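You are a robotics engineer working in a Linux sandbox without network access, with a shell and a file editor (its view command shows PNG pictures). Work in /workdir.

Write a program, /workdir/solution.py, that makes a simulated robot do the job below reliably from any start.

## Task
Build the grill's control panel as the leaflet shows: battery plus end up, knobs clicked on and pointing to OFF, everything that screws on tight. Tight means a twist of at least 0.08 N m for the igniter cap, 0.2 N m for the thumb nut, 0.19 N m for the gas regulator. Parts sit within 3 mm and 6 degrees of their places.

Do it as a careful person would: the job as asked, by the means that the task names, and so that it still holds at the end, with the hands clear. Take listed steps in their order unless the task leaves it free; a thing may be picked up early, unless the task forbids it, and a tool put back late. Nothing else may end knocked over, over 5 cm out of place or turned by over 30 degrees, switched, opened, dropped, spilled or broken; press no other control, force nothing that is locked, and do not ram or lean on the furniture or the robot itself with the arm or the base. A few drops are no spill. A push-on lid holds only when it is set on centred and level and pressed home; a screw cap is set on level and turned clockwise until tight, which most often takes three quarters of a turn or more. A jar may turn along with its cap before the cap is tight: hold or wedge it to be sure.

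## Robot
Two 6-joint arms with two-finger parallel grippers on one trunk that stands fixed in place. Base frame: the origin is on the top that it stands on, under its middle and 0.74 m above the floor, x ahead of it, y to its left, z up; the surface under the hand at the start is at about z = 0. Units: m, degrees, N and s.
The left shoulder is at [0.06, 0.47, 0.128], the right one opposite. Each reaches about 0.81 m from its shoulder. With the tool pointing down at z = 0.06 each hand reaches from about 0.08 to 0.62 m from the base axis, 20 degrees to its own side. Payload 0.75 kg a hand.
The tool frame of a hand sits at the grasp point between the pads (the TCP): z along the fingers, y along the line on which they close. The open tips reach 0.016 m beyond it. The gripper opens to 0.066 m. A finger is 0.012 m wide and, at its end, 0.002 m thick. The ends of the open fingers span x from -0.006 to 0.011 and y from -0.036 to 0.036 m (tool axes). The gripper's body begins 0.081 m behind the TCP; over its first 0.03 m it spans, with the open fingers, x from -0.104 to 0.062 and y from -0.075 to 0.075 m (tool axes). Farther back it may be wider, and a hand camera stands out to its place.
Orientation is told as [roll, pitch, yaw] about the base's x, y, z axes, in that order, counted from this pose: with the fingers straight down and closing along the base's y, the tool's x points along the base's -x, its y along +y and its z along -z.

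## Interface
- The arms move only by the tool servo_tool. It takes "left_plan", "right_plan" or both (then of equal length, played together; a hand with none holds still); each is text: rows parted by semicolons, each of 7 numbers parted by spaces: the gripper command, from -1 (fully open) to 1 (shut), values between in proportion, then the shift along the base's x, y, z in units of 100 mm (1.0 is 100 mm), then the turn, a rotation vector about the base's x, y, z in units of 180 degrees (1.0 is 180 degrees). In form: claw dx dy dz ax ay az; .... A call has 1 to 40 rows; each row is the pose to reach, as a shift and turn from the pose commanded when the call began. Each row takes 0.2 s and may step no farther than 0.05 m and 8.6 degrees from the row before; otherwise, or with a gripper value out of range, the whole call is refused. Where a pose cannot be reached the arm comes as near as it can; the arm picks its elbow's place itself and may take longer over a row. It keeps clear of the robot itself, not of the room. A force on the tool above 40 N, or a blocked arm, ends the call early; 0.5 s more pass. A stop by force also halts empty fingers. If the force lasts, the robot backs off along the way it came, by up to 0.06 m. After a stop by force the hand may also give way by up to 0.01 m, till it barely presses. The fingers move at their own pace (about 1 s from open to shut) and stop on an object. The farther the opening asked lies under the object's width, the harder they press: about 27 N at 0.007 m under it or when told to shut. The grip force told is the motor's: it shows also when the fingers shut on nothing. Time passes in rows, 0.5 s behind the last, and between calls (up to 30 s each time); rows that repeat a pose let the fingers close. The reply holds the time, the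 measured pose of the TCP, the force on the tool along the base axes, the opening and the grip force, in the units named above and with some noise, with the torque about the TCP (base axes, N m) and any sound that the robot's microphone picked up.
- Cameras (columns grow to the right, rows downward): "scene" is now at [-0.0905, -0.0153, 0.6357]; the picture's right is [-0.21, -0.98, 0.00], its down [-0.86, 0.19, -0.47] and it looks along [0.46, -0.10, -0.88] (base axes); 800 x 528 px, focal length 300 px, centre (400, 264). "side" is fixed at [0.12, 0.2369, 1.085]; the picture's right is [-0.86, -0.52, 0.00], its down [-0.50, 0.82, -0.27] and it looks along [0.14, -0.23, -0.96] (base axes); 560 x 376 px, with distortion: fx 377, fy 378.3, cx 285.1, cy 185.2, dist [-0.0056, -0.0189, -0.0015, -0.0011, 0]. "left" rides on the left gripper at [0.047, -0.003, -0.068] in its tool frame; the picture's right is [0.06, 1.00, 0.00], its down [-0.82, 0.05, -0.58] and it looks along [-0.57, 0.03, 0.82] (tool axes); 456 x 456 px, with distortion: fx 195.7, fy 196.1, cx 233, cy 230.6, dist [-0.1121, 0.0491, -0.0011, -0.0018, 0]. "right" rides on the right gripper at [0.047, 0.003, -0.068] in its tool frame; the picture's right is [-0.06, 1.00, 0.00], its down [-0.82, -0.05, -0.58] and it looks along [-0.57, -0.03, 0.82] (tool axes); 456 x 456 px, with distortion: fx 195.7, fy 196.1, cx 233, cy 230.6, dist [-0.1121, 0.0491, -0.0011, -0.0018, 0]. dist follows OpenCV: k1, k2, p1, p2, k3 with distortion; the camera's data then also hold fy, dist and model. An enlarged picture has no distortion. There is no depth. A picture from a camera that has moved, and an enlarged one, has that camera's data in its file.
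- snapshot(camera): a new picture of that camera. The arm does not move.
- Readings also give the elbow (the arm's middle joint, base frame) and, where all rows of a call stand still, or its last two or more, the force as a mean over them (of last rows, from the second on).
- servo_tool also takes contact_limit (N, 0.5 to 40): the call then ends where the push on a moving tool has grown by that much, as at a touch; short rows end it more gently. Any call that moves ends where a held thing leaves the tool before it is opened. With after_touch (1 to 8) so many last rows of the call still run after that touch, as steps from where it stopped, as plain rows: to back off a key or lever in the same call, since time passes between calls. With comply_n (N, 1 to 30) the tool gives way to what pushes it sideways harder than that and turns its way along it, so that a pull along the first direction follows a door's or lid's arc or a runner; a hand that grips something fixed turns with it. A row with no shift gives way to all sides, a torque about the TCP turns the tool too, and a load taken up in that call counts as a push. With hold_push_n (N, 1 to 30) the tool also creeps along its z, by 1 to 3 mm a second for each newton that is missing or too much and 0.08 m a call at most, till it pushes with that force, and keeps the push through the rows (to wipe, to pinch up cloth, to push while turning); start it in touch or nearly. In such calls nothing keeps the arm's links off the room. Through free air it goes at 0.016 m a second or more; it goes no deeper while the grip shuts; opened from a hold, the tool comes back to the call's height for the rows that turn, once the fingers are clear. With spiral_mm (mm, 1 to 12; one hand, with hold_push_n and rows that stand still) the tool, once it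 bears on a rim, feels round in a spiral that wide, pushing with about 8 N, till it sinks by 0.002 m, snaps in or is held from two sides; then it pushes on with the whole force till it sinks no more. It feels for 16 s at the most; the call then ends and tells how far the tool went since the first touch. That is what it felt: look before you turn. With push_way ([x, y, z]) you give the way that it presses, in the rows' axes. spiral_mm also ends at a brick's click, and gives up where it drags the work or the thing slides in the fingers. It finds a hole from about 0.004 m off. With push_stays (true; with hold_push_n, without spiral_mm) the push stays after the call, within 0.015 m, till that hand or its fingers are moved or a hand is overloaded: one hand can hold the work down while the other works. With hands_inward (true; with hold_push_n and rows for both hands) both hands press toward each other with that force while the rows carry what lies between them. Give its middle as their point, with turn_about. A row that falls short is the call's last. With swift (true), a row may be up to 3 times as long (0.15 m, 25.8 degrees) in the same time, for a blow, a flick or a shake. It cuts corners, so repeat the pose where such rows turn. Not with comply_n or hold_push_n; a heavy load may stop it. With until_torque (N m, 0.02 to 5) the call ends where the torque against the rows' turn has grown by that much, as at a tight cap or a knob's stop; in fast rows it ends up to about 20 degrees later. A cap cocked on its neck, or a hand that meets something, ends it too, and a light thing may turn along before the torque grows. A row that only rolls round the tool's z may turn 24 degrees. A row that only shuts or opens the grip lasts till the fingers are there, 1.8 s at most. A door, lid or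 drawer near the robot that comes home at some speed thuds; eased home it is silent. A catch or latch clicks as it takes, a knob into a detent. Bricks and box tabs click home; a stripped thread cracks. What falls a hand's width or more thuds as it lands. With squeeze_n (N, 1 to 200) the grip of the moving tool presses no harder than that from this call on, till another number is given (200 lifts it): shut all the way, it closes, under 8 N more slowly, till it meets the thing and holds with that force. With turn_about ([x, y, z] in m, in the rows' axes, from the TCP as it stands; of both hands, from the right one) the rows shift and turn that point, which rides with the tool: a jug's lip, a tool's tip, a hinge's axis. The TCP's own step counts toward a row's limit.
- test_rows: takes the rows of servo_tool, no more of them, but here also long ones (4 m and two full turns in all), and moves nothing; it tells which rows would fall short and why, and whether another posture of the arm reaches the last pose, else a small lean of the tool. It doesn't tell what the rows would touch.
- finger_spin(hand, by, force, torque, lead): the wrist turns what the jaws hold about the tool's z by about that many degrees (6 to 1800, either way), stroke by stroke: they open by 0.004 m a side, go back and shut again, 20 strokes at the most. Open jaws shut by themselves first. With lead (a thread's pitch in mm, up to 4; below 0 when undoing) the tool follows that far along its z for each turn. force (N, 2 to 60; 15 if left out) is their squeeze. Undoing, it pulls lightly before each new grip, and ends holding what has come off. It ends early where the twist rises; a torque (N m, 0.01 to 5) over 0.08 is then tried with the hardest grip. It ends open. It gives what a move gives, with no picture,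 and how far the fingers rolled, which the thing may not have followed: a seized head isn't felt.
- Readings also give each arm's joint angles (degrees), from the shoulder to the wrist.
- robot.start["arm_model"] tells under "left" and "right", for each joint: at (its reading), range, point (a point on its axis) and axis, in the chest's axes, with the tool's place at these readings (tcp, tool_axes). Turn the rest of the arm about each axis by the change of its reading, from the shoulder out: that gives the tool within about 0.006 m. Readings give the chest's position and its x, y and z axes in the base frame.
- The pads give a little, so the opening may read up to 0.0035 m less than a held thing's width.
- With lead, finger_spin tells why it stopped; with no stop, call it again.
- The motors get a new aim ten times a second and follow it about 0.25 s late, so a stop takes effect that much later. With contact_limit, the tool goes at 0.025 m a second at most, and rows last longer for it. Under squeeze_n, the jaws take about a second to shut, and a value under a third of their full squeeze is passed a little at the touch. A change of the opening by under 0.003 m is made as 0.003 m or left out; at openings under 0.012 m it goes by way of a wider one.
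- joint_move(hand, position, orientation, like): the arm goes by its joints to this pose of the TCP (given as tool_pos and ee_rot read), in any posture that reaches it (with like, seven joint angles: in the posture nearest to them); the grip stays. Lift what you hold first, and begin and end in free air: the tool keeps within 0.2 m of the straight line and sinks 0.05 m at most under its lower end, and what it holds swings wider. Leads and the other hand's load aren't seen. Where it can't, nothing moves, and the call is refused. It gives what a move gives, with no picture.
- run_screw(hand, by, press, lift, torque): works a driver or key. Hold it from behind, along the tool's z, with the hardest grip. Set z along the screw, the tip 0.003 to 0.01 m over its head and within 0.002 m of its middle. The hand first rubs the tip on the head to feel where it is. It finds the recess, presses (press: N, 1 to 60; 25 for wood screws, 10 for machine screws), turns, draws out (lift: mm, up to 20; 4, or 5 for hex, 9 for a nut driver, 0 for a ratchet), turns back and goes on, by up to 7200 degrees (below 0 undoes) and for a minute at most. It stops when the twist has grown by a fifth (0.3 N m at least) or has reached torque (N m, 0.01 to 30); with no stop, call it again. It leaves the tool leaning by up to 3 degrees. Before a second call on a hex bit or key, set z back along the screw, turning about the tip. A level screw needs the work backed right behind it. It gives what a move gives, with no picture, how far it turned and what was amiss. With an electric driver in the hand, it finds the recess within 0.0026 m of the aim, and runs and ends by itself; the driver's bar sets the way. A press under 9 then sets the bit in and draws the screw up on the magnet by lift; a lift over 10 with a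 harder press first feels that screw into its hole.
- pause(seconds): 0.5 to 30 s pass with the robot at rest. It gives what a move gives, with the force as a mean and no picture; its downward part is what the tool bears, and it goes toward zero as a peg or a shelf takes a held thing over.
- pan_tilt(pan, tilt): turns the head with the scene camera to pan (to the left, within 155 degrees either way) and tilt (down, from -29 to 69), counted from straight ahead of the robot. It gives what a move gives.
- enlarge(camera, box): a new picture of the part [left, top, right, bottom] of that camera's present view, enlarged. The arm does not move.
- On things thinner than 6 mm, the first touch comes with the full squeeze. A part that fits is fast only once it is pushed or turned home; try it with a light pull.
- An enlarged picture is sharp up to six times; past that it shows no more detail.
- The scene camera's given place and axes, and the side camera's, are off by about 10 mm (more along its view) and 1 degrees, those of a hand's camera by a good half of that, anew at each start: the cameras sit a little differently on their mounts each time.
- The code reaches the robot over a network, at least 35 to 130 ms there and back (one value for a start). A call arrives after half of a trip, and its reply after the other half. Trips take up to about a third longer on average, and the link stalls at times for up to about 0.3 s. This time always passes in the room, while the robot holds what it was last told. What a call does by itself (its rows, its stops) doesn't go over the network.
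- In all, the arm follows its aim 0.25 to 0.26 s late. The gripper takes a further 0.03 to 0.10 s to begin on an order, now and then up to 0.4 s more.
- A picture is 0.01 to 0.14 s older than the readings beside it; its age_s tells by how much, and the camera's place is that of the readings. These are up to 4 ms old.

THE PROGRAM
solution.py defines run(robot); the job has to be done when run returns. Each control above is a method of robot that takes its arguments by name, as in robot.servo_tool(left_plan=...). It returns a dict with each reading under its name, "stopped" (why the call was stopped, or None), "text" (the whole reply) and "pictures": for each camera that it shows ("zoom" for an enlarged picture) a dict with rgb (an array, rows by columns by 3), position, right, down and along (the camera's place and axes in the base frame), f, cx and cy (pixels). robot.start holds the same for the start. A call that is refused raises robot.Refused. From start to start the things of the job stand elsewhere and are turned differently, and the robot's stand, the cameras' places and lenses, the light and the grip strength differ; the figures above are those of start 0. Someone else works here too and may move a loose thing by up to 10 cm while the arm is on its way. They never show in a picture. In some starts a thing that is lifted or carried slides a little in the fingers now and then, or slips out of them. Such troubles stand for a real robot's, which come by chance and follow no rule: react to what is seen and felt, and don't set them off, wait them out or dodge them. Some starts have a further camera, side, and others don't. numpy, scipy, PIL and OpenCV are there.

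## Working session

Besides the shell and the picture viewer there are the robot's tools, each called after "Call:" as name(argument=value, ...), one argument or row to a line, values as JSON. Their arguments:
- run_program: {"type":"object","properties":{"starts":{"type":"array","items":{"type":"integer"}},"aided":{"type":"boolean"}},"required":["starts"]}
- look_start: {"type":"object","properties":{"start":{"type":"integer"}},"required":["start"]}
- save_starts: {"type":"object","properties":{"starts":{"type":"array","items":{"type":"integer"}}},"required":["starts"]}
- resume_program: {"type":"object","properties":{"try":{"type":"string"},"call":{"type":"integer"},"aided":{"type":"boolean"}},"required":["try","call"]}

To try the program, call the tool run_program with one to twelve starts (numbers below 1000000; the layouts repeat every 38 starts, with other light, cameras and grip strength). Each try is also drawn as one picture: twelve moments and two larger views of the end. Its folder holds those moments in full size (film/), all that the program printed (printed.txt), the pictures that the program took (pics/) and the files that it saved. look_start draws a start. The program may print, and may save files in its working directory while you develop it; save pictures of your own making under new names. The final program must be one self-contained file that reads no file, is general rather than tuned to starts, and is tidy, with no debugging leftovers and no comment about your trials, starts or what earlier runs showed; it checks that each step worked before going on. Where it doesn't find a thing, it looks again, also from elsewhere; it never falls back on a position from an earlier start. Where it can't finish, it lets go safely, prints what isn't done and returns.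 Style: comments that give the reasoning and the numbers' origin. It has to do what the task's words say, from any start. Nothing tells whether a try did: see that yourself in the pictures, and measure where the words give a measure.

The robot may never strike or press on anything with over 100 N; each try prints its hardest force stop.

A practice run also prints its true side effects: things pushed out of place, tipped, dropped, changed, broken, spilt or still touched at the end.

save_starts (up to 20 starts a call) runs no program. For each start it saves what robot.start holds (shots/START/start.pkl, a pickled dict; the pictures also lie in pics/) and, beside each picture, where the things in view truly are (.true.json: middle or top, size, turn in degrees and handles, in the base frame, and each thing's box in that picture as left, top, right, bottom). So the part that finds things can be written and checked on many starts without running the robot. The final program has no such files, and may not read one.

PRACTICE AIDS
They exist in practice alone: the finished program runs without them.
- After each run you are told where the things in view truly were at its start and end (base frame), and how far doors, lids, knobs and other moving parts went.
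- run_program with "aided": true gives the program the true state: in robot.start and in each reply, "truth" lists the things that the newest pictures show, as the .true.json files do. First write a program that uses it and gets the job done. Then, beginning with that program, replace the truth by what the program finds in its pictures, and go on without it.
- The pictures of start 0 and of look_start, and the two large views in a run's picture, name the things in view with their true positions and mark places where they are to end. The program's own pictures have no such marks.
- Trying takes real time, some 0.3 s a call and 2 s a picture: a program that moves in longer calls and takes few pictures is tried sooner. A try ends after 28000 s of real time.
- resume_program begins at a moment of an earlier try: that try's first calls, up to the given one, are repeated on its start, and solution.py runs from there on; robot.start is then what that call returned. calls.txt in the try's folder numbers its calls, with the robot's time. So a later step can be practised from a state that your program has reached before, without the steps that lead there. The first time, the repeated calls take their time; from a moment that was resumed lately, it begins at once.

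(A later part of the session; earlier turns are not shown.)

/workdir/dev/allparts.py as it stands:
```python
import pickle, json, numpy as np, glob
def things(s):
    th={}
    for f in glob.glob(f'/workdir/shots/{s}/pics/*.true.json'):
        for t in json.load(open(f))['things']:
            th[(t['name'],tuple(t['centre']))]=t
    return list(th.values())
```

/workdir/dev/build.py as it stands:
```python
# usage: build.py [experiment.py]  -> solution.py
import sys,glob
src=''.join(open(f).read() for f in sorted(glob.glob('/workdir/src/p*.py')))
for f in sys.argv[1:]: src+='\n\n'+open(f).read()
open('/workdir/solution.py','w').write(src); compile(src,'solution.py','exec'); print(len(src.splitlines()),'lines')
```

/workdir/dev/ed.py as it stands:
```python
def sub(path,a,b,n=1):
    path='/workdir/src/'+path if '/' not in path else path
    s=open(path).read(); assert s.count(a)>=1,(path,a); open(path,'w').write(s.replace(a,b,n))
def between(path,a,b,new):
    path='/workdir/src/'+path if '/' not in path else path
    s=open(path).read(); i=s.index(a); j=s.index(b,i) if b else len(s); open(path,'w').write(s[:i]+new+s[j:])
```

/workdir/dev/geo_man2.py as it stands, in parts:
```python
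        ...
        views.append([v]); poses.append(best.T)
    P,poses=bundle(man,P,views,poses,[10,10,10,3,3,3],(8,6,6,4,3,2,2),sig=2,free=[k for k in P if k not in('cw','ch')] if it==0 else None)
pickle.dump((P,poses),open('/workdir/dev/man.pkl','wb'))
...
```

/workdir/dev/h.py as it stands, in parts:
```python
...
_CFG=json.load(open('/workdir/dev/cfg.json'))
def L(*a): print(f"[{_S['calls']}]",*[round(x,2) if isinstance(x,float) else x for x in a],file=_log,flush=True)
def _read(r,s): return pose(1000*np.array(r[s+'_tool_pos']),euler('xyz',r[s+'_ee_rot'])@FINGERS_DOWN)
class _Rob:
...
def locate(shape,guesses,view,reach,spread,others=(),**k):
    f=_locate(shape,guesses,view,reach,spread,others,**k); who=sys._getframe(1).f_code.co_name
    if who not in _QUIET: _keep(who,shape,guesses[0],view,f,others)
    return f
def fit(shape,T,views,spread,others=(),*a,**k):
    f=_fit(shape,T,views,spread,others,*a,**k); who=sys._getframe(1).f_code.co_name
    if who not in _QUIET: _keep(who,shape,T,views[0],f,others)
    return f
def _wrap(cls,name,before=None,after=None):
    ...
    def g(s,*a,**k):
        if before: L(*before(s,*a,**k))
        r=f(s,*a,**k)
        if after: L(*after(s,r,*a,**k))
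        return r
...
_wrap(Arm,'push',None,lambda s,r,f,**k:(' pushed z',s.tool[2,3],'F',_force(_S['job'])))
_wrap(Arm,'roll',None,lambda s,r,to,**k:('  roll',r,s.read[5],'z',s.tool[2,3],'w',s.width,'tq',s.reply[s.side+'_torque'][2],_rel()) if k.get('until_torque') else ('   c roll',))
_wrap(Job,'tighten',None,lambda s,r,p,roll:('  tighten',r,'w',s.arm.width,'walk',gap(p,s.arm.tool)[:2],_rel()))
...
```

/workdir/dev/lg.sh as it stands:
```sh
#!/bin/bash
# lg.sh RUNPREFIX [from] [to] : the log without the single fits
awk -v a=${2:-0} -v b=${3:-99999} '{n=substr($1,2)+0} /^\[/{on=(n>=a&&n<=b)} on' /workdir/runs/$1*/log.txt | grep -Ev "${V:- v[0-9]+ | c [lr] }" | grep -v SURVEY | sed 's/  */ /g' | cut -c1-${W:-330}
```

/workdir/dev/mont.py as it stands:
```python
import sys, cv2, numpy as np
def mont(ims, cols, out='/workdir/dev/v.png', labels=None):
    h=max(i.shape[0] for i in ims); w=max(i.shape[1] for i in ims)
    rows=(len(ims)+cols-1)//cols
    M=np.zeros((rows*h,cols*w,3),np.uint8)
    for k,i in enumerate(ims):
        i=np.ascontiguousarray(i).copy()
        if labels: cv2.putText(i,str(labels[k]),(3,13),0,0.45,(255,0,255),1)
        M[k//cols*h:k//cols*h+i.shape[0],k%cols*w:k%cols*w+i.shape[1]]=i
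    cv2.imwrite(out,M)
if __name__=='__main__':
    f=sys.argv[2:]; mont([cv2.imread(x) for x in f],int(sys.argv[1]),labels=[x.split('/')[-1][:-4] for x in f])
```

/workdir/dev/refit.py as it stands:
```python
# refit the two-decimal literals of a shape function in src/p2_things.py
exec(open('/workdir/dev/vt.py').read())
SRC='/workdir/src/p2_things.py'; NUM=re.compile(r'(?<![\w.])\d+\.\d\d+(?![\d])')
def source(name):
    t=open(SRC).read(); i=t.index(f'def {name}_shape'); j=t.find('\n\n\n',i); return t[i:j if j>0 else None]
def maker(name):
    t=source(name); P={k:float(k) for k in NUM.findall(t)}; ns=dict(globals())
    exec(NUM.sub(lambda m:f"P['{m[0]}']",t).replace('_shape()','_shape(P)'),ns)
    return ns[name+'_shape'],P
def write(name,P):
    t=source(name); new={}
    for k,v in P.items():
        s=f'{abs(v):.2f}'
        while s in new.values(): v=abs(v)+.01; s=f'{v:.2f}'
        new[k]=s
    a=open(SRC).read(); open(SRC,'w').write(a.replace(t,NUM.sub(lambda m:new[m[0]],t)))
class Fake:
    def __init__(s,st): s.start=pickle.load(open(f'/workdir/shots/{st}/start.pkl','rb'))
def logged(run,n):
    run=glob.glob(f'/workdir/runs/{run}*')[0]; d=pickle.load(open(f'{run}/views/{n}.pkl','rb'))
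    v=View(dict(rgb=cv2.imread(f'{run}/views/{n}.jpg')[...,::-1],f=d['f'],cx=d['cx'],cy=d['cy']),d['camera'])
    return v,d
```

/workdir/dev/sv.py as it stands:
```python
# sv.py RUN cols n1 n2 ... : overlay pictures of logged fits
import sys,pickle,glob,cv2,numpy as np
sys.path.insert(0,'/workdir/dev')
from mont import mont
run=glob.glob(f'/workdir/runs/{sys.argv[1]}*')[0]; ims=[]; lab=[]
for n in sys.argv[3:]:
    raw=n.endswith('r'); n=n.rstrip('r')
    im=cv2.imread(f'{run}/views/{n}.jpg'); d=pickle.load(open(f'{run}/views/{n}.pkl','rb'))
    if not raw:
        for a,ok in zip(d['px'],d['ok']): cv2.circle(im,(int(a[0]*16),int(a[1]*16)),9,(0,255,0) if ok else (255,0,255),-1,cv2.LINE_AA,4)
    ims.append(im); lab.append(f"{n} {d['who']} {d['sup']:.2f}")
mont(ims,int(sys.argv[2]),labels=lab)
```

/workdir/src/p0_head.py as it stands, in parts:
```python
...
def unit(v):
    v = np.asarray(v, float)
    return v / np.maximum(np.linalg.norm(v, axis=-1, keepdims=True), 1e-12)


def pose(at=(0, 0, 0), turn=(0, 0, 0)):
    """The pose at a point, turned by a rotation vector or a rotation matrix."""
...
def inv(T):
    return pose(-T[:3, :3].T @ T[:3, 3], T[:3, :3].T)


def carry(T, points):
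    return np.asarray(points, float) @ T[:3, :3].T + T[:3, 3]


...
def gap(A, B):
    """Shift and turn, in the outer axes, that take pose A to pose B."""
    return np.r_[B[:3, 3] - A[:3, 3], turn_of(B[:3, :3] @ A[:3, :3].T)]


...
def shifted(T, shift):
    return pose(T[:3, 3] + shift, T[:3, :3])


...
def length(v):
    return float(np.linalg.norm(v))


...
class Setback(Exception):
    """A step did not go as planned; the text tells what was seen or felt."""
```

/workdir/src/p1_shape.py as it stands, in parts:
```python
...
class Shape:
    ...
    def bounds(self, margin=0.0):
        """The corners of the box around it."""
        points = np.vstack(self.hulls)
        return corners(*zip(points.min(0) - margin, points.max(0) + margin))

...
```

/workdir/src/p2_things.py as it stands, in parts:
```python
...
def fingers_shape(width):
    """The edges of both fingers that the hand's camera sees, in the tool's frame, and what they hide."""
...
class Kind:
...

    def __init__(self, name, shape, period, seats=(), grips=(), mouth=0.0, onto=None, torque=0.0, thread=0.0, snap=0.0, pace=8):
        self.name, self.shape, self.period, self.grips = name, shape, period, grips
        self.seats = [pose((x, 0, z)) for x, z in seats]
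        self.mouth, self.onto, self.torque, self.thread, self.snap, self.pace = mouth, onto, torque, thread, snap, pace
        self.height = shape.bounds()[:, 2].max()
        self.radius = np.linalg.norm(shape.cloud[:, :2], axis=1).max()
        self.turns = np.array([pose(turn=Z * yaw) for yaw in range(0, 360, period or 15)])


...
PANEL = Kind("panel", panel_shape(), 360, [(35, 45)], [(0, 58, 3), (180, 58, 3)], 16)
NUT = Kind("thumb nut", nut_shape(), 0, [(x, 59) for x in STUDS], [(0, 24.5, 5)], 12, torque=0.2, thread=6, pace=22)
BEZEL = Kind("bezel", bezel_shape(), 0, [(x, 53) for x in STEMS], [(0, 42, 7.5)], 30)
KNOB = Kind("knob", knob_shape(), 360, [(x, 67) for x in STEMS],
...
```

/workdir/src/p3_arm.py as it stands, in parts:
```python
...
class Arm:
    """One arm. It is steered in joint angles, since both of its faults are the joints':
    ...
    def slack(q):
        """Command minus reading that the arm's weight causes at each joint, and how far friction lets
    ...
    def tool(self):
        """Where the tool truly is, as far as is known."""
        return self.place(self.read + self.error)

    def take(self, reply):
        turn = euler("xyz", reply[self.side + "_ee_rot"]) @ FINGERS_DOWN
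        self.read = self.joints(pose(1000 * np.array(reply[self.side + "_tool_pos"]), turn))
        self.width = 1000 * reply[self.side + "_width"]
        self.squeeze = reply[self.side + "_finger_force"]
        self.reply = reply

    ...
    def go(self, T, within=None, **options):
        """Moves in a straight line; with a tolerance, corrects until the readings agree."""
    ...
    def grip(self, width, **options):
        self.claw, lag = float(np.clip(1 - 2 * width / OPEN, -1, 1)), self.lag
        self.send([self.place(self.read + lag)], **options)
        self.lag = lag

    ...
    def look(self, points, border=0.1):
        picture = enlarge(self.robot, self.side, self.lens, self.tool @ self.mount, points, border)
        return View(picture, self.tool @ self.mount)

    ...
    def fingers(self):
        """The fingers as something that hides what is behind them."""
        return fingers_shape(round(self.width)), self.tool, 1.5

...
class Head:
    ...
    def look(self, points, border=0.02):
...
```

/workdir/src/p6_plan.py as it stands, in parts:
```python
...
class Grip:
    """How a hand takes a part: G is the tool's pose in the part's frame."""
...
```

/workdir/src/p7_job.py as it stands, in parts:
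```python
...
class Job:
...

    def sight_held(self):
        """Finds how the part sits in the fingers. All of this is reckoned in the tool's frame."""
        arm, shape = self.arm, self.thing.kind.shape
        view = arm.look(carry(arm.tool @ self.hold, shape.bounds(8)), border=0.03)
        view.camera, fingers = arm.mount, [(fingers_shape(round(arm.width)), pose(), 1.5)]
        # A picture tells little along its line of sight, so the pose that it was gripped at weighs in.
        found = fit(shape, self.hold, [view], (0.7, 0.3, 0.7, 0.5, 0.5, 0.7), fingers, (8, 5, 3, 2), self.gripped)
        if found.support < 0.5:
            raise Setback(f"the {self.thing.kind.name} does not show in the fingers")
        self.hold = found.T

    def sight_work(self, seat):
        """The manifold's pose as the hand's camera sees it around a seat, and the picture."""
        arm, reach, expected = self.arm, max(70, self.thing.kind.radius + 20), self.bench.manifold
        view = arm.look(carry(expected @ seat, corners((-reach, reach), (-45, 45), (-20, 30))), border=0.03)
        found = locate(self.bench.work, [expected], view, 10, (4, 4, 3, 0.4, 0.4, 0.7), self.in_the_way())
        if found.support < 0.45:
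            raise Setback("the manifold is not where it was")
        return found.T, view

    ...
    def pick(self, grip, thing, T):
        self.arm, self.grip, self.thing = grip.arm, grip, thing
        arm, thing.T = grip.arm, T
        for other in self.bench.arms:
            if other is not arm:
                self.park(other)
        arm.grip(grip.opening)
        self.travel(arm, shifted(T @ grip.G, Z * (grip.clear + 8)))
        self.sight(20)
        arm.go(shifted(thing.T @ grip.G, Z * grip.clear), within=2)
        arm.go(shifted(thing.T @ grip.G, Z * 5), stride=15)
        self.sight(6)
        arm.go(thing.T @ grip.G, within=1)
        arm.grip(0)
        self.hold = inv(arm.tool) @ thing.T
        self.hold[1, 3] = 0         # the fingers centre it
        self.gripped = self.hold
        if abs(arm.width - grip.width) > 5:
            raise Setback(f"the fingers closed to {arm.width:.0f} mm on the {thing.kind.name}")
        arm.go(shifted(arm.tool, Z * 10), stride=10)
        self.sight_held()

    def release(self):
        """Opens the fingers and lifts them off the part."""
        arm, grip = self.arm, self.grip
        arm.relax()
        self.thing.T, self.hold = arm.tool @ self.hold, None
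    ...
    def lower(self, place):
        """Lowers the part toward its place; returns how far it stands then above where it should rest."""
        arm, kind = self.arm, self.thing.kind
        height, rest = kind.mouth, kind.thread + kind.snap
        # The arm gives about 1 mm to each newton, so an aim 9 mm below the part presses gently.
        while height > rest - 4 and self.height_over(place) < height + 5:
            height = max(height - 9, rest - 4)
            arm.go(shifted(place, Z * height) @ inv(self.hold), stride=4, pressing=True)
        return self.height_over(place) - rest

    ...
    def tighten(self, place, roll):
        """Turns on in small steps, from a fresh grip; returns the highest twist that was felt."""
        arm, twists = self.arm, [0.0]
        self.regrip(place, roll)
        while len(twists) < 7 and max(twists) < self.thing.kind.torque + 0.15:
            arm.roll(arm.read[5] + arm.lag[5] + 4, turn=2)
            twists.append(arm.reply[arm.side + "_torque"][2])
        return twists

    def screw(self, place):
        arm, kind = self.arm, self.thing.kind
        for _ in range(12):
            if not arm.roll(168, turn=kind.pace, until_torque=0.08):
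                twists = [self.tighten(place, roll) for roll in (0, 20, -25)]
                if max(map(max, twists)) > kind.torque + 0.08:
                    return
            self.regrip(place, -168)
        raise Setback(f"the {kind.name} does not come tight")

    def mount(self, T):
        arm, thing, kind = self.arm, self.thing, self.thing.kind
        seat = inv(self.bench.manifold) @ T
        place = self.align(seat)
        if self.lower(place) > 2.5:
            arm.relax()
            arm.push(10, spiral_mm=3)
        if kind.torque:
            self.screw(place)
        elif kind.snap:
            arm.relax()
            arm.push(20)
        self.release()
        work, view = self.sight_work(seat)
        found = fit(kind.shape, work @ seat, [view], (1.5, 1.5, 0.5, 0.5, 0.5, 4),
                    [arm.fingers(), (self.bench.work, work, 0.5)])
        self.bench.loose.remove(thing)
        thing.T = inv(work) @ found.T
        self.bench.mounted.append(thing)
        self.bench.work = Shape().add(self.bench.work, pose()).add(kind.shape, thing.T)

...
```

```bash
cd /workdir && W=220 dev/lg.sh 027 | head -90; tail -30 runs/027*/log.txt | grep ' v[0-9]' | cut -c1-160
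```

```text
[241] PICK thumb nut right tilt 5 w 24.5 [ 374.1 -532.7] q [-11.5 10. 120. 0.3 54.9 3.4]
[254] picked w 23.9 F 26.9 hold-nominal [ 1.7 0. -0.5 -0.2 0.4 -0.2]
[254] SETDOWN [240. 20.]
[262] set [ 1.5 0. 2.1 0.1 -0.1 0. ]
[262] PICK thumb nut left tilt 0 w 24.5 [241.5 20. ] q [-68. 32.8 81.8 0.1 65.5 -68. ]
[276] picked w 23.9 F 27.4 hold-nominal [-0.5 -0.1 0.3 -0. -0.4 -0.1]
[276] ALIGN [-110. 0. 59.] q [ -54.8 24.7 83.9 -0.4 71.3 -115.9]
[286] aligned [-0.3 -0.6 15.5 -0.2 0.2 -0. ] hold-nominal [-0.5 -0.1 0.2 -0. -0.3 -0.1] TRUE [-110. 0.8 80. ] foot 73 yaw -60 tilt 1
[288] lowered 1.9 [-0. -0.8 7.9 -0.2 -0.1 -0.1] F [ 1.8 -1.3 12.8]
[289] roll True 167.52 z 87.37 w 23.9 tq 0.01 TRUE [-110. 0.8 72. ] foot 64 yaw 20 tilt 0
[292] c roll
[295] roll True 167.68 z 82.03 w 23.9 tq 0.03 TRUE [-110. 0.8 71. ] foot 63 yaw 44 tilt 0
[298] c roll
[301] roll True 167.57 z 80.82 w 23.5 tq 0.04 TRUE [-110. 0.8 70. ] foot 62 yaw 67 tilt 0
[304] c roll
[307] roll True 167.35 z 81.05 w 23.5 tq 0.01 TRUE [-110. 0.8 69. ] foot 61 yaw 92 tilt 0
[310] c roll
[313] roll True 167.31 z 79.84 w 23.5 tq 0.02 TRUE [-110. 0.8 68. ] foot 60 yaw 118 tilt 0
[316] c roll
[320] roll True 167.42 z 81.67 w 23.7 tq 0.04 TRUE [-110. 0.8 67. ] foot 60 yaw 144 tilt 0
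[323] c roll
[326] ! servo_tool {'until_torque': 0.08} stopped in row 12 (left hand): the torque grew by the amount asked; the commanded pose is now the measured one {}
[326] roll False 40.05 z 81.32 w 23.2 tq -0.06 TRUE [-110. 0.8 67. ] foot 59 yaw -52 tilt 0
[329] c roll
[332] c roll
[333] c roll
[334] c roll
[335] c roll
[336] c roll
[337] c roll
[337] tighten [0.0, 0.06, 0.08, 0.14, 0.15, 0.09, 0.05] w 23.5 walk [-0.3 0. ] TRUE [-110. 0.8 66. ] foot 59 yaw -66 tilt 0
[340] c roll
[343] c roll
[344] c roll
[345] c roll
[346] c roll
[347] c roll
[348] c roll
[348] tighten [0.0, 0.11, 0.19, 0.17, 0.23, 0.31, 0.31] w 23.5 walk [-0.1 0.1] TRUE [-110. 0.8 66. ] foot 59 yaw -79 tilt 0
[351] c roll
[357] c roll
[358] c roll
[359] c roll
[360] c roll
[361] c roll
[362] c roll
[362] tighten [0.0, 0.15, 0.18, 0.25, 0.29, 0.34, 0.18] w 23.2 walk [-2.2 2.4] TRUE [-110. 0.8 66. ] foot 59 yaw -81 tilt 0
[366] MOUNTED thumb nut [ 0.3 0.2 0.2 0.1 -0. 0. ] TRUE [-110. 0.8 66. ] foot 59 yaw -81 tilt 0
[366] STATE 6 t None
[366] PICK thumb nut right tilt 0 w 24.5 [ 379.2 -268.8] q [ 32.5 15.4 111.4 -0.2 53.1 -57.4]
[377] picked w 23.7 F 27.1 hold-nominal [ 0.3 0. -1.5 0.1 0.1 -0.3]
[377] ALIGN [180. 0. 59.] q [ 44.4 10.6 105.8 -0.1 63.6 133.4]
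[386] aligned [ 0.2 0.2 14.9 0. -0.1 -0.1] hold-nominal [ 0.3 0. -1.6 0.1 0.1 -0.3] TRUE [180.1 -1.3 80. ] foot 72 yaw 52 tilt 1
[388] lowered 0.32 [ 0.6 0.4 6.3 0.2 -0.5 0. ] F [ 0. -0.4 13.6]
[389] roll True 167.55 z 85.45 w 23.5 tq 0.05 TRUE [180.1 1.9 72. ] foot 65 yaw 13 tilt 0
[392] c roll
[395] roll True 167.44 z 80.69 w 23.2 tq 0.06 TRUE [180.1 1.9 71. ] foot 64 yaw 39 tilt 0
[398] c roll
[401] roll True 167.74 z 81.39 w 23.2 tq 0.04 TRUE [180. 0.9 71. ] foot 63 yaw 69 tilt 0
[404] c roll
[408] roll True 167.13 z 80.79 w 23.2 tq 0.02 TRUE [180. 0.9 70. ] foot 62 yaw 99 tilt 0
[411] c roll
[415] roll True 167.46 z 81.2 w 23.2 tq 0.0 TRUE [180. 0.9 69. ] foot 61 yaw 127 tilt 0
[418] c roll
[423] roll True 167.1 z 81.53 w 23.2 tq 0.03 TRUE [180. -0.1 68. ] foot 60 yaw 158 tilt 0
[426] c roll
[430] roll True 167.74 z 80.66 w 23.2 tq 0.02 TRUE [180. -0.1 67. ] foot 59 yaw -171 tilt 0
[433] c roll
[436] ! servo_tool {'until_torque': 0.08} stopped in row 9 (right hand): the torque grew by the amount asked; the commanded pose is now the measured one {}
[436] roll False -10.03 z 81.36 w 23.2 tq -0.21 TRUE [180. -0.1 66. ] foot 59 yaw 36 tilt 0
[439] c roll
[444] c roll
[445] c roll
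[446] c roll
[447] c roll
[448] c roll
[449] c roll
[449] tighten [0.0, 0.19, 0.22, 0.06, 0.04, 0.09, 0.14] w 23.2 walk [-1.2 -0.6] TRUE [180. -0.1 66. ] foot 59 yaw 35 tilt 0
[452] c roll
[455] c roll
[456] c roll
[457] c roll
[458] c roll
[459] c roll
[460] c roll
[460] tighten [0.0, 0.23, 0.33, 0.32, 0.31, 0.3, 0.26] w 23.9 walk [ 0.7 -0.3] TRUE [180. -0.1 66. ] foot 59 yaw 29 tilt 0
[463] c roll
[467] c roll
[467] tighten [0.0, 0.35] w 23.7 walk [-0.7 -0.1] TRUE [180. -0.1 66. ] foot 59 yaw 29 tilt 0
[471] MOUNTED thumb nut [ 0.5 -0. 0.3 0.1 0.1 0. ] TRUE [180. -0.1 66. ] foot 59 yaw 28 tilt 0
[509]    v33 sight_held sup 0.27 134 moved [ 0.9  0.1 -0.2  0.   0.   0. ]
```

```bash
cd /workdir && V='c roll' W=200 dev/lg.sh 027 471 | grep -v ' c [lr] ' | head -40; cd /workdir && python3 dev/sv.py 027 4 31 32 33 33r
```

```text
[471] v20 sight_work sup 0.83 494 moved [-0.1 -0.7 1.3 0.2 -0.2 -0.5]
[471] v21 mount sup 0.91 152 moved [-0. -0.5 0.3 0.1 -0.1 0. ]
[471] MOUNTED thumb nut [ 0.5 -0. 0.3 0.1 0.1 0. ] TRUE [180. -0.1 66. ] foot 59 yaw 28 tilt 0
[471] STATE 7 t None
[471] PICK bezel right tilt 10 w 42 [ 251.5 -273.4] q [ 38.3 1.4 131.7 11.6 51.1 60.6]
[474] v22 sight sup 1.0 208 moved [ 0.9 -1.6 -0.1 -0. -0.1 0. ]
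[477] v23 sight sup 0.89 207 moved [ 0.1 -0.2 0. 0.1 -0.2 0.1]
[481] v24 sight_held sup 0.95 175 moved [ 0.4 0. 0.1 -0. -0.1 -0. ]
[481] picked w 41.2 F 27.0 hold-nominal [ 0. 0. -1.1 -0.5 -0.4 0. ]
[481] ALIGN [-57. 0. 53.] q [ 65.7 44.6 50.6 -9.3 80. -114.5]
[483] v25 sight_held sup 0.93 174 moved [ 0.2 0.1 -0.4 0.4 -0.1 0.1]
[484] v26 sight_work sup 0.81 1149 moved [-1.5 -0.2 -0.6 0.3 0. -0.3]
[486] v27 sight_held sup 0.89 174 moved [ 0. 0. -0.1 -0. 0.2 -0. ]
[489] aligned [ 0.5 -0.6 29.6 -0.1 0.1 0.1] hold-nominal [ 0.2 0.2 -1.5 -0.1 -0.3 0.2] TRUE [-57. -1. 88.] foot 81 yaw 49 tilt 1
[493] lowered 1.0 [ 1.2 1. 1. 0.3 -0.5 -0. ] F [ 2.5 5.5 11.6]
[497] v28 sight_work sup 0.9 677 moved [-1.5 -0.2 -0.4 0.3 0.3 -0.3]
[497] v29 mount sup 0.97 189 moved [0.4 1.1 0.7 0. 0.1 0. ]
[497] MOUNTED bezel [-1.1 0.4 0.7 -0.1 0. 0. ] TRUE [-59. 0. 60.] foot 53 yaw 48 tilt 0
[497] STATE 8 t None
[497] PICK bezel right tilt 30 w 42 [ 121.5 -361.8] q [ 60.4 -2.5 144. 0. 68.9 0.4]
[500] v30 sight sup 0.97 167 moved [ 0.4 -2.5 -0.5 0.1 0.1 -0. ]
[503] v31 sight sup 0.92 167 moved [ 0.4 -0.3 0.4 0.1 0.1 -0.1]
[507] v32 sight_held sup 0.7 134 moved [-1. -0.1 0.9 -0.1 -0. -0.1]
[507] picked w 41.4 F 26.6 hold-nominal [-1.6 -0.1 0.3 0.1 -0.3 -0.3]
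[507] ALIGN [ 5. 0. 53.] q [48.2 48.1 48.5 26.7 97.8 62.4]
[509] v33 sight_held sup 0.27 134 moved [ 0.9 0.1 -0.2 0. 0. 0. ]
[509] SETBACK the bezel does not show in the fingers
[509] Traceback (most recent call last):
 File "solution.py", line 1636, in run
 try: j.run()
 ~~~~~^^
 File "solution.py", line 1531, in run
 self.fill(*STEPS[len(self.bench.mounted)])
 ~~~~~~~~~^^^^^^^^^^^^^^^^^^^^^^^^^^^^^^^^^
 File "solution.py", line 1602, in g
 r=f(s,*a,**k)
 File "solution.py", line 1508, in fill
 return self.mount(end)
 ~~~~~~~~~~^^^^^
 File "solution.py", line 1602, in g
```

View /workdir/dev/v.png

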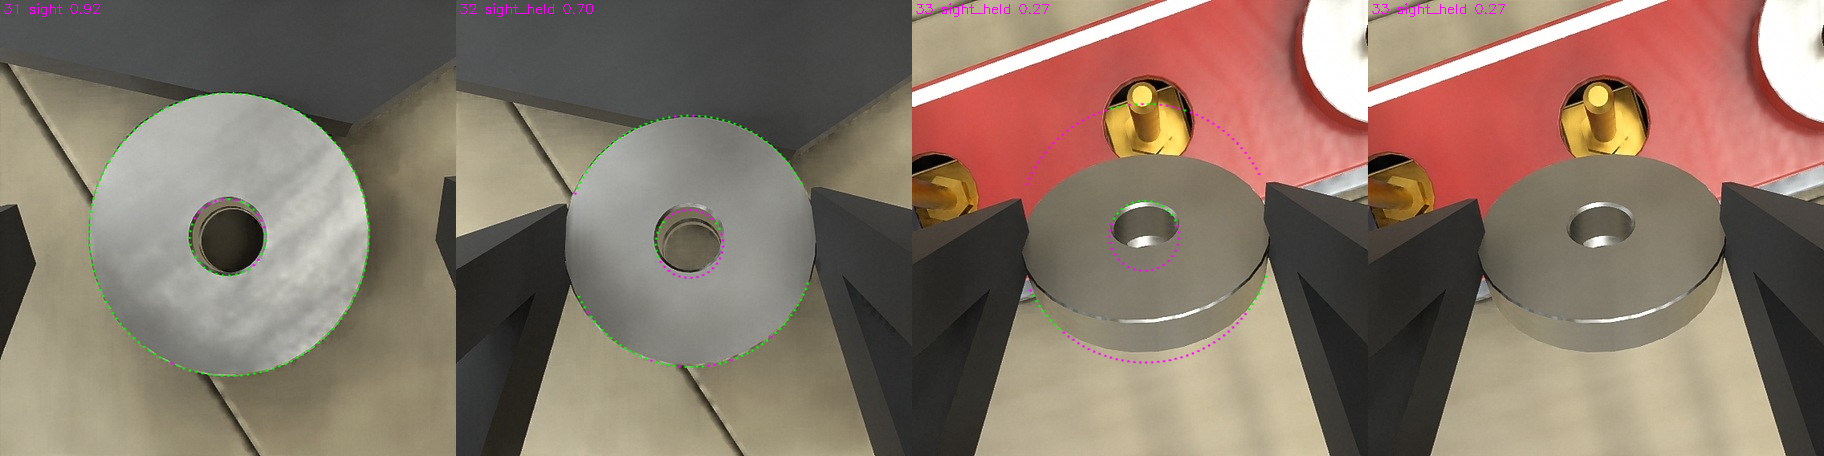

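```bash
cd /workdir && cat > dev/e_piv.py <<'EOF'
import pickle
def run(robot):
    np.set_printoptions(precision=1,suppress=True,linewidth=200)
    S=pickle.load(open('/workdir/runs/027_start0/state8.pkl','rb'))
    class R:
        start=S['start']
        def __getattr__(s,n): return getattr(robot,n)
    a=Arm(R(),'right'); a.__dict__.update(S['arms'][1]); a.take(robot.start); a.claw=1-2*62/66; a.lag=a.slack(a.read)[0]
    v=pickle.load(open('/workdir/runs/027_start0/views/31.pkl','rb')); T=v['T']; 
    def tr():
        t=min([t for t in a.reply['truth'] if t['name']=='knob bezel'],key=lambda t:length(np.array(t['centre'][:2])*1000-a.tool[:2,3])); return t
    for tip,tilt in ((7.5,30),):
        g=Grip(a,BEZEL,0,42,tip,tilt)
        a.go(T@g.G,within=1); print('before',tr()['centre'],tr()['tilt'],a.tool[:3,3],gap(a.tool,T@g.G))
        a.grip(0); print('shut',tr()['centre'],tr()['tilt'],a.width)
        a.go(shifted(a.tool,Z*10),stride=10); print('lift',tr()['centre'],tr()['tilt'],a.width)
        for k in range(3):
            a.take(robot.pause(seconds=1)); a.grip(0); print('wait',tr()['centre'],tr()['tilt'],a.width)
        for k in range(4):
            a.go(shifted(a.tool,Z*25)); print('up',tr()['centre'],tr()['tilt'],a.width)
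EOF
python3 dev/build.py dev/e_piv.py
```

```text
1560 lines
```

Call:
resume_program(
  try="027_start0",
  call=503,
  aided=true,
)

```text
start 0: the program ran to its end; ended at 781 s after 15 calls; force stops 0; side effects: cp bezel3 is still touched; picture: runs/028_start0/film.png
truly, at the start (base frame, m): gas manifold middle [0.334, -0.022, 0.036], turned -88.0 degrees; gas valve middle [0.107, 0.174, 0.031], turned -41.0 degrees; knob bezel middle [0.062, 0.322, 0.007], turned -112.0 degrees; gas valve middle [0.218, 0.005, 0.031], turned 135.0 degrees; knob bezel middle [0.258, -0.274, 0.007], turned 110.0 degrees; gas valve middle [0.296, 0.287, 0.031], turned -85.0 degrees; knob bezel middle [0.128, -0.364, 0.007], turned 174.0 degrees; spark igniter middle [0.379, 0.234, 0.026], turned 108.0 degrees; igniter battery middle [0.239, -0.059, 0.025], turned 58.0 degrees; front panel middle [0.515, 0.11, 0.007], turned 82.0 degrees; burner knob middle [0.451, -0.195, 0.013], turned -26.0 degrees; burner knob middle [0.473, -0.383, 0.013], turned -172.0 degrees; burner knob middle [0.311, -0.393, 0.013], turned 17.0 degrees; thumb nut middle [0.385, -0.269, 0.008], turned 143.0 degrees; thumb nut middle [0.381, -0.533, 0.008], turned 136.0 degrees; igniter cap middle [0.108, 0.005, 0.015], turned -161.0 degrees
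truly, at the end (base frame, m): gas manifold middle [0.334, -0.022, 0.036], turned -89.0 degrees; gas valve middle [0.341, -0.089, 0.051], turned -89.0 degrees; knob bezel middle [0.062, 0.322, 0.007], turned -112.0 degrees; gas valve middle [0.34, -0.027, 0.051], turned -89.0 degrees; knob bezel middle [0.333, 0.037, 0.06], turned -41.0 degrees; gas valve middle [0.339, 0.035, 0.051], turned -89.0 degrees; knob bezel middle [0.129, -0.362, 0.114], turned 162.0 degrees; spark igniter middle [0.336, -0.154, 0.046], turned 91.0 degrees; igniter battery middle [0.239, -0.059, 0.025], turned 58.0 degrees; front panel middle [0.334, -0.056, 0.052], turned -88.0 degrees; burner knob middle [0.451, -0.195, 0.013], turned -26.0 degrees; burner knob middle [0.473, -0.383, 0.013], turned -172.0 degrees; burner knob middle [0.311, -0.393, 0.013], turned 17.0 degrees; thumb nut middle [0.337, -0.202, 0.066], turned -61.0 degrees; thumb nut middle [0.331, 0.088, 0.066], turned -169.0 degrees; igniter cap middle [0.108, 0.005, 0.015], turned -161.0 degrees
before [0.128, -0.363, 0.007] 0 [ 126.2 -357.8   23.1] [0.2 0.3 0.  0.3 0.  0.3]
shut [0.129, -0.363, 0.007] 0 41.4
lift [0.128, -0.364, 0.017] 1 41.4
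wait [0.128, -0.364, 0.017] 1 41.4
wait [0.129, -0.363, 0.018] 2 41.4
wait [0.129, -0.363, 0.018] 2 41.4
up [0.129, -0.363, 0.039] 36 40.7
up [0.13, -0.362, 0.064] 46 40.7
up [0.129, -0.362, 0.09] 46 40.7
up [0.129, -0.362, 0.114] 46 40.7
```

```bash
cd /workdir && python3 - <<'EOF'
import sys; sys.path.insert(0,'dev')
from ed import *
between('dev/e_piv.py','    for tip,tilt in',None,'''    for tip,tilt in ((3,30),(7.5,30)):
        g=Grip(a,BEZEL,0,42,tip,tilt)
        def sh(tag): print(tag,carry(inv(a.tool),np.array(tr()['centre'])*1000),tr()['centre'][2],tr()['tilt'],round(a.width,1),a.reply.get('sound',''))
        a.go(T@g.G,within=1); sh('before')
        a.grip(0); sh('shut')
        for k in range(6):
            a.go(shifted(a.tool,Z*7)); sh('up')
        a.go(shifted(a.tool,Z*60)); sh('up')
        if tr()['tilt']>8: break
        a.go(shifted(T@g.G,Z*5)); a.go(shifted(T@g.G,Z*-1)); a.grip(62); sh('down')
''')
EOF
python3 dev/build.py dev/e_piv.py
```

```text
1561 lines
```

Call:
resume_program(
  try="027_start0",
  call=503,
  aided=true,
)

```text
start 0: the program ran to its end; ended at 776 s after 11 calls; force stops 0; side effects: cp bezel3 is still touched; picture: runs/029_start0/film.png
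truly, at the start (base frame, m): gas manifold middle [0.334, -0.022, 0.036], turned -88.0 degrees; gas valve middle [0.107, 0.174, 0.031], turned -41.0 degrees; knob bezel middle [0.062, 0.322, 0.007], turned -112.0 degrees; gas valve middle [0.218, 0.005, 0.031], turned 135.0 degrees; knob bezel middle [0.258, -0.274, 0.007], turned 110.0 degrees; gas valve middle [0.296, 0.287, 0.031], turned -85.0 degrees; knob bezel middle [0.128, -0.364, 0.007], turned 174.0 degrees; spark igniter middle [0.379, 0.234, 0.026], turned 108.0 degrees; igniter battery middle [0.239, -0.059, 0.025], turned 58.0 degrees; front panel middle [0.515, 0.11, 0.007], turned 82.0 degrees; burner knob middle [0.451, -0.195, 0.013], turned -26.0 degrees; burner knob middle [0.473, -0.383, 0.013], turned -172.0 degrees; burner knob middle [0.311, -0.393, 0.013], turned 17.0 degrees; thumb nut middle [0.385, -0.269, 0.008], turned 143.0 degrees; thumb nut middle [0.381, -0.533, 0.008], turned 136.0 degrees; igniter cap middle [0.108, 0.005, 0.015], turned -161.0 degrees
truly, at the end (base frame, m): gas manifold middle [0.334, -0.022, 0.036], turned -89.0 degrees; gas valve middle [0.341, -0.089, 0.051], turned -89.0 degrees; knob bezel middle [0.062, 0.322, 0.007], turned -112.0 degrees; gas valve middle [0.34, -0.027, 0.051], turned -89.0 degrees; knob bezel middle [0.333, 0.037, 0.06], turned -41.0 degrees; knob bezel middle [0.129, -0.362, 0.108], turned 160.0 degrees; spark igniter middle [0.336, -0.154, 0.046], turned 91.0 degrees; igniter battery middle [0.239, -0.059, 0.025], turned 58.0 degrees; front panel middle [0.334, -0.056, 0.052], turned -88.0 degrees; burner knob middle [0.451, -0.195, 0.013], turned -26.0 degrees; burner knob middle [0.473, -0.383, 0.013], turned -172.0 degrees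; burner knob middle [0.311, -0.393, 0.013], turned 17.0 degrees; thumb nut middle [0.337, -0.202, 0.066], turned -61.0 degrees; thumb nut middle [0.331, 0.088, 0.066], turned -169.0 degrees; igniter cap middle [0.108, 0.005, 0.015], turned -161.0 degrees; gas regulator middle [0.323, 0.394, 0.027], turned -135.0 degrees
before [-2.2 -4.3 12.3] 0.007 0 62.1 
shut [-1.9 -4.6 12.6] 0.007 0 41.6 
up [-1.8 -4.5 12.1] 0.014 0 41.6 
up [-2.1 -4.7 12.6] 0.02 0 41.6 
up [-2.3 -4.5 12.7] 0.027 0 41.6 
up [-2.8 -4.9 11.7] 0.034 21 41.4 
up [-3.1 -4.9 12.3] 0.04 38 40.9 
up [-3.6 -4.6 11.7] 0.048 41 40.7 
up [-3.4 -5.5 10.8] 0.108 45 40.7
```

```bash
cd /workdir && python3 - <<'EOF'
import sys; sys.path.insert(0,'dev')
from ed import *
between('dev/e_piv.py','    for tip,tilt in',None,'''    for tip,tilt in ((7.5,30),):
        g=Grip(a,BEZEL,0,42,tip,tilt); out=unit((T[:3,3]-a.shoulder)*(1,1,0))
        def sh(tag): print(tag,carry(inv(a.tool),np.array(tr()['centre'])*1000),round(length((np.array(tr()['centre'])*1000-a.shoulder)[:2]),1),tr()['centre'][2],tr()['tilt'],round(a.width,1),a.reply.get('sound',''))
        a.go(T@g.G,within=1); sh('before')
        a.grip(0); sh('shut')
        a.go(shifted(a.tool,Z*6)); a.go(shifted(a.tool,out*25)); sh('out')
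        for k in range(4):
            a.go(shifted(a.tool,Z*12)); sh('up')
        for k in range(7):
            a.go(shifted(a.tool,out*-4)); sh('in')
''')
EOF
python3 dev/build.py dev/e_piv.py
```

```text
1561 lines
```

Call:
resume_program(
  try="027_start0",
  call=503,
  aided=true,
)

```text
start 0: the program ran to its end; ended at 782 s after 18 calls; force stops 0; side effects: cp bezel3 is still touched; picture: runs/030_start0/film.png
truly, at the start (base frame, m): gas manifold middle [0.334, -0.022, 0.036], turned -88.0 degrees; gas valve middle [0.107, 0.174, 0.031], turned -41.0 degrees; knob bezel middle [0.062, 0.322, 0.007], turned -112.0 degrees; gas valve middle [0.218, 0.005, 0.031], turned 135.0 degrees; knob bezel middle [0.258, -0.274, 0.007], turned 110.0 degrees; gas valve middle [0.296, 0.287, 0.031], turned -85.0 degrees; knob bezel middle [0.128, -0.364, 0.007], turned 174.0 degrees; spark igniter middle [0.379, 0.234, 0.026], turned 108.0 degrees; igniter battery middle [0.239, -0.059, 0.025], turned 58.0 degrees; front panel middle [0.515, 0.11, 0.007], turned 82.0 degrees; burner knob middle [0.451, -0.195, 0.013], turned -26.0 degrees; burner knob middle [0.473, -0.383, 0.013], turned -172.0 degrees; burner knob middle [0.311, -0.393, 0.013], turned 17.0 degrees; thumb nut middle [0.385, -0.269, 0.008], turned 143.0 degrees; thumb nut middle [0.381, -0.533, 0.008], turned 136.0 degrees; igniter cap middle [0.108, 0.005, 0.015], turned -161.0 degrees
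truly, at the end (base frame, m): gas manifold middle [0.334, -0.022, 0.036], turned -89.0 degrees; gas valve middle [0.341, -0.089, 0.051], turned -89.0 degrees; knob bezel middle [0.062, 0.322, 0.007], turned -112.0 degrees; gas valve middle [0.34, -0.027, 0.051], turned -89.0 degrees; knob bezel middle [0.333, 0.037, 0.06], turned -41.0 degrees; knob bezel middle [0.13, -0.361, 0.062], turned 173.0 degrees; spark igniter middle [0.336, -0.154, 0.046], turned 91.0 degrees; igniter battery middle [0.239, -0.059, 0.025], turned 58.0 degrees; front panel middle [0.334, -0.056, 0.052], turned -88.0 degrees; burner knob middle [0.451, -0.195, 0.013], turned -26.0 degrees; burner knob middle [0.473, -0.383, 0.013], turned -172.0 degrees; burner knob middle [0.311, -0.393, 0.013], turned 17.0 degrees; thumb nut middle [0.337, -0.202, 0.066], turned -61.0 degrees; thumb nut middle [0.331, 0.088, 0.066], turned -169.0 degrees; igniter cap middle [0.108, 0.005, 0.015], turned -161.0 degrees; gas regulator middle [0.323, 0.394, 0.027], turned -135.0 degrees
before [-4.2 -4.2 15.8] 126.8 0.007 0 62.1 
shut [-3.7 -4.3 16.2] 125.9 0.007 0 41.4 
out [-4.3 -4.5 15.4] 150.6 0.013 8 41.4 
up [-4.4 -4.8 15.9] 150.6 0.024 8 41.4 
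up [-4.1 -4.9 15.5] 150.6 0.036 8 41.4 
up [-4.  -4.6 14.9] 150.6 0.049 8 41.4 
up [-3.9 -5.  14.8] 150.6 0.061 8 41.4 
in [-4.2 -4.8 15. ] 149.3 0.062 8 41.4 
in [-3.9 -5.  15.2] 144.8 0.062 8 41.4 
in [-4.2 -5.  15. ] 141.2 0.061 8 41.4 
in [-3.7 -5.2 15.6] 136.8 0.061 8 41.4 
in [-4.  -5.5 15.6] 132.3 0.061 8 41.4 
in [-3.8 -4.9 15.2] 129.5 0.062 9 41.4 
in [-4.2 -4.9 15.2] 129.5 0.062 9 41.4
```

```bash
cd /workdir && python3 - <<'EOF'
import sys; sys.path.insert(0,'dev')
from ed import *
between('p7_job.py','    def sight_held(self):','    def sight_work','''    def sight_held(self):
        """Finds how the part sits in the fingers. All of this is reckoned in the tool's frame."""
        arm, shape = self.arm, self.thing.kind.shape
        view = arm.look(carry(arm.tool @ self.hold, shape.bounds(8)), border=0.03)
        view.camera, fingers = arm.mount, [(fingers_shape(round(arm.width)), pose(), 1.5)]
        # A picture tells little along its line of sight, so the pose that it was gripped at weighs in.
        found = fit(shape, self.hold, [view], (0.7, 0.3, 0.7, 0.5, 0.5, 0.7), fingers, (8, 5, 3, 2), self.gripped)
        # Between flat pads it can only slide along them and pivot about the line on which they close.
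        pivots = [pose(Z * 11, Y * angle) @ pose(Z * -11) @ self.hold for angle in range(-48, 49, 6)]
        slid = locate(shape, pivots, view, 12, (4, 0.5, 4, 0.7, 8, 0.7), fingers)
        if slid.support > found.support + 0.08 and abs(slid.T[1, 3]) < 2.5:
            found, self.gripped = slid, slid.T
        if found.support < 0.5:
            raise Setback(f"the {self.thing.kind.name} does not show in the fingers")
        self.hold = found.T

''')
sub('p7_job.py','''        arm.go(shifted(arm.tool, Z * 10), stride=10)
''','''        arm.go(shifted(arm.tool, Z * 10), stride=10)
        # Above its foot plate the arm's base stands out farther than it looks, to about 110 mm.
        outward = (thing.T[:3, 3] - arm.shoulder) * (1, 1, 0)
        short = 122 + min(thing.kind.radius, 30) - length(outward)
        if short > 0:
            arm.go(shifted(arm.tool, unit(outward) * short + Z * 3), stride=10)
''')
sub('p2_things.py','[(0, 42, 7.5)], 30)','[(0, 42, 4.5)], 30, rest=2)')
sub('p2_things.py','[(0, 24.5, 5)]','[(0, 24.5, 4)]')
sub('p2_things.py','thread=0.0, snap=0.0, pace=8','rest=0.0, clicks=False, pace=8')
sub('p2_things.py','self.thread, self.snap, self.pace = mouth, onto, torque, thread, snap, pace','self.rest, self.clicks, self.pace = mouth, onto, torque, rest, clicks, pace')
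sub('p2_things.py','thread=','rest=',9)
sub('p2_things.py','snap=2','rest=2, clicks=True')
sub('p7_job.py','kind.thread + kind.snap','kind.rest')
sub('p7_job.py','elif kind.snap:','elif kind.clicks:')
sub('p7_job.py','''                twists = [self.tighten(place, roll) for roll in (0, 20, -25)]
                if max(map(max, twists)) > kind.torque + 0.08:
                    return
''','''                twists = []
                for roll in (0, 20, -25, 35, -10):
                    twists.append(max(self.tighten(place, roll)))
                    if sum(twist > kind.torque + 0.1 for twist in twists) == 2:
                        return
                if max(twists) > kind.torque + 0.07:
                    return
''')
sub('p7_job.py','self.thing.kind.torque + 0.15','self.thing.kind.torque + 0.13')
sub('dev/h.py',"else ('   c roll',))","else None)")
sub('dev/h.py',"def L(*a): print(","def L(*a):\n  if a: print(")
sub('dev/h.py',"if after: L(*after(s,r,*a,**k))","if after: L(*(after(s,r,*a,**k) or ()))")
EOF
python3 dev/build.py dev/h.py; echo '{"resume":"/workdir/runs/027_start0/state8.pkl"}' > dev/cfg.json
```

```text
1653 lines
```

Call:
resume_program(
  try="027_start0",
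  call=497,
  aided=true,
)

```text
start 0: the program ran to its end; ended at 814 s after 64 calls; force stops 0; side effects: none; picture: runs/031_start0/film.png
truly, at the start (base frame, m): gas manifold middle [0.334, -0.022, 0.036], turned -88.0 degrees; gas valve middle [0.107, 0.174, 0.031], turned -41.0 degrees; knob bezel middle [0.062, 0.322, 0.007], turned -112.0 degrees; gas valve middle [0.218, 0.005, 0.031], turned 135.0 degrees; knob bezel middle [0.258, -0.274, 0.007], turned 110.0 degrees; gas valve middle [0.296, 0.287, 0.031], turned -85.0 degrees; knob bezel middle [0.128, -0.364, 0.007], turned 174.0 degrees; spark igniter middle [0.379, 0.234, 0.026], turned 108.0 degrees; igniter battery middle [0.239, -0.059, 0.025], turned 58.0 degrees; front panel middle [0.515, 0.11, 0.007], turned 82.0 degrees; burner knob middle [0.451, -0.195, 0.013], turned -26.0 degrees; burner knob middle [0.473, -0.383, 0.013], turned -172.0 degrees; burner knob middle [0.311, -0.393, 0.013], turned 17.0 degrees; thumb nut middle [0.385, -0.269, 0.008], turned 143.0 degrees; thumb nut middle [0.381, -0.533, 0.008], turned 136.0 degrees; igniter cap middle [0.108, 0.005, 0.015], turned -161.0 degrees
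truly, at the end (base frame, m): gas manifold middle [0.334, -0.022, 0.036], turned -89.0 degrees; gas valve middle [0.341, -0.089, 0.051], turned -89.0 degrees; knob bezel middle [0.062, 0.322, 0.007], turned -112.0 degrees; gas valve middle [0.34, -0.027, 0.051], turned -89.0 degrees; knob bezel middle [0.333, 0.037, 0.06], turned -41.0 degrees; gas valve middle [0.339, 0.035, 0.051], turned -89.0 degrees; knob bezel middle [0.334, -0.025, 0.06], turned -66.0 degrees; spark igniter middle [0.336, -0.154, 0.046], turned 91.0 degrees; igniter battery middle [0.239, -0.059, 0.025], turned 58.0 degrees; front panel middle [0.334, -0.056, 0.052], turned -88.0 degrees; burner knob middle [0.451, -0.195, 0.013], turned -26.0 degrees; burner knob middle [0.473, -0.383, 0.013], turned -172.0 degrees; burner knob middle [0.311, -0.393, 0.013], turned 17.0 degrees; thumb nut middle [0.337, -0.202, 0.066], turned -61.0 degrees; thumb nut middle [0.331, 0.088, 0.066], turned -169.0 degrees; igniter cap middle [0.108, 0.005, 0.015], turned -161.0 degrees
! 522 no hand can take the bezel
! 542 no hand can take the bezel
! 561 no hand can take the bezel
<run_path>.Setback: no hand can take the bezel
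mounted 9 cpu 19 wall 74
```

```bash
cd /workdir && python3 dev/build.py && export OMP_NUM_THREADS=1 && (python3 dev/t19.py 0 1 2 3 4 5 6 7 8 9 > /tmp/a.txt & python3 dev/t19.py 10 11 12 13 14 15 16 17 18 19 > /tmp/b.txt; wait); cat /tmp/a.txt /tmp/b.txt | sed 's/val /v/g;s/bez /b/g;s/kno /k/g;s/thu /n/g' | cut -c1-260
```

```text
1552 lines
0 17 vl0:19|vr5:28|vl15:66>l15:33|ign l0:34>r5:14|pan l-5:27>l10:15|nr5:43>l0:22|nr0:17|br10:21|br20:36|bl30:94>r5:14|kr5:14|kr0:10|kr0:9|bat r0:29|ign r25:65>r0:9|reg (none)
1 15 vl0:22|vl15:36|vr-25:57|ign l15:47>r0:11|pan r10:15|nl15:45>l0:16|nr15:39>r0:14|bl5:18|bl-25:56|br25:63|kr0:9|kr0:9|kr0:9|bat r10:31|ign r0:10|reg (none)
2 14 vl0:21|vl15:42|vl20:93>r0:24|ign l5:38>r0:11|pan r0:10|nl0:31|nr10:40>r0:14|bl5:17|bl-25:58|br25:60|kr0:10|kr0:14|kr5:16|bat r0:24|ign r0:9|reg (none)
3 8 vl0:18|vl0:20|vl15:47>l10:27|ign l-25:43|pan r0:10|nr0:40>l0:20|nr0:15|bl0:14|br5:21|br10:27|kr20:35|kr5:14|kr0:10|bat r0:25|ign r0:10|reg (none)
4 17 vl0:18|vl0:19|vl0:20|ign l0:10|pan l0:9|nl0:17|nr20:51>r0:17|bl0:16|bl5:19|bl40:109|kr5:32>l0:10|kr25:45|kr25:77>r10:17|bat r10:41|ign r10:31>r0:12|reg (none)
5 13 vl0:20|vl0:23|vl5:28|ign l10:16|pan l0:9|nr5:39>l0:20|nr0:18|bl5:19|bl10:27|bl20:43|kr5:33>l0:14|kr20:31|kr5:12|bat r0:26|ign r0:10|reg (none)
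6 14 vl0:20|vl5:25|vl15:45>l5:24|ign l20:59>r0:8|pan r10:22|nr5:35>l0:18|nl35:110>r0:16|bl0:15|bl5:22|br5:23|kr5:13|kr0:13|kr30:71|bat l30:84|ign r0:14|reg (none)
7 11 vl0:19|vl0:24|vl15:41|ign l15:25|pan l0:10|nl0:17|nr15:45>r0:15|bl5:19|bl5:21|br25:63|kr25:43|kr10:17|kr5:17|bat r0:25|ign r0:10|reg (none)
8 12 vl0:21|vl15:34|vr25:60|ign l10:38>r0:11|pan r0:9|nr5:40>l0:21|nr0:18|bl5:17|br15:37|bl5:37>r0:17|kr0:10|kr0:9|kr0:10|bat r0:26|ign r0:9|reg (none)
9 10 vl0:18|vl0:19|vl0:20|ign l15:21|pan l15:27|nr5:39>l0:20|nr0:17|bl0:14|bl0:13|br5:16|kl5:21|kr15:25|kr5:13|bat l25:57|ign r0:14|reg (none)
10 6 vl0:20|vl5:25|vl25:58|ign l0:8|pan l0:8|nl0:17|nr0:16|bl0:12|bl5:17|bl5:18|kl5:20|kr5:34>l0:14|kl15:41|bat r5:27|ign r0:13|reg (none)
11 13 vl0:18|vl0:19|vl5:24|ign l0:9|pan l0:8|nr10:43>l0:19|nr15:44>r0:16|bl0:14|bl10:21|bl5:27|kr10:38>l5:12|kr25:45|kr10:18|bat l5:31|ign r0:10|reg (none)
12 9 vl0:19|vl0:22|vl35:105>l5:22|ign l20:38|pan l10:19|nr5:45>l0:24|nr0:17|bl0:14|bl0:12|br5:15|kr15:29|kr-5:13|kl15:36|bat r0:24|ign r0:12|reg (none)
13 13 vl0:20|vl0:21|vr0:26|ign l-5:35>r5:11|pan r10:18|nr10:49>l0:20|nr35:99>r0:15|bl0:14|br5:18|br30:71|kr5:12|kr0:10|kr0:9|bat r0:24|ign r0:10|reg (none)
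14 9 vl0:19|vl0:20|vl0:22|ign l15:25|pan l15:23|nr5:43>l0:22|nr35:107>r0:15|bl0:14|bl0:15|br5:14|kr0:36>l5:17|kr10:15|kr0:10|bat r0:25|ign r0:10|reg (none)
15 15 vl0:18|vl0:19|vl10:34|ign l20:37|pan l0:8|nr10:42>l0:19|nr0:17|bl0:13|bl15:34|br-20:45|kr10:36>l5:12|kr30:58|kr15:25|bat l15:42|ign l0:16|reg (none)
16 12 vl0:19|vl0:19|vl20:57|ign l5:11|pan l0:10|nr10:39>l0:19|nr0:16|bl0:13|bl25:47|br15:42|kr10:33>l5:13|kr15:25|kFAIL[  26. -304.]|bat r10:39|ign r20:49>r0:10|reg (none)
17 4 vl0:19|vl0:20|vr10:35|ign l20:30|pan l5:11|nl0:18|nr0:15|bl0:14|bl0:13|br0:11|kl5:25|kr5:12|kr5:16|bat r0:24|ign r35:96>r0:10|reg (none)
18 21 vl0:18|vl0:19|vl0:20|ign l0:7|pan l0:8|nl5:32>l0:14|nr0:25|bl5:15|bl10:29|br0:36>l5:18|kr0:31>l5:15|kr0:33>l5:16|kr25:49|bat r-10:31|ign r-25:68>l0:12|reg (none)
19 9 vl0:20|vl0:21|vr10:47|ign l30:60|pan r5:11|nr10:40>l0:20|nr0:15|bl5:19|br5:15|bl15:45>r5:14|kr5:14|kr0:11|kr0:13|bat r0:24|ign r0:10|reg (none)
```

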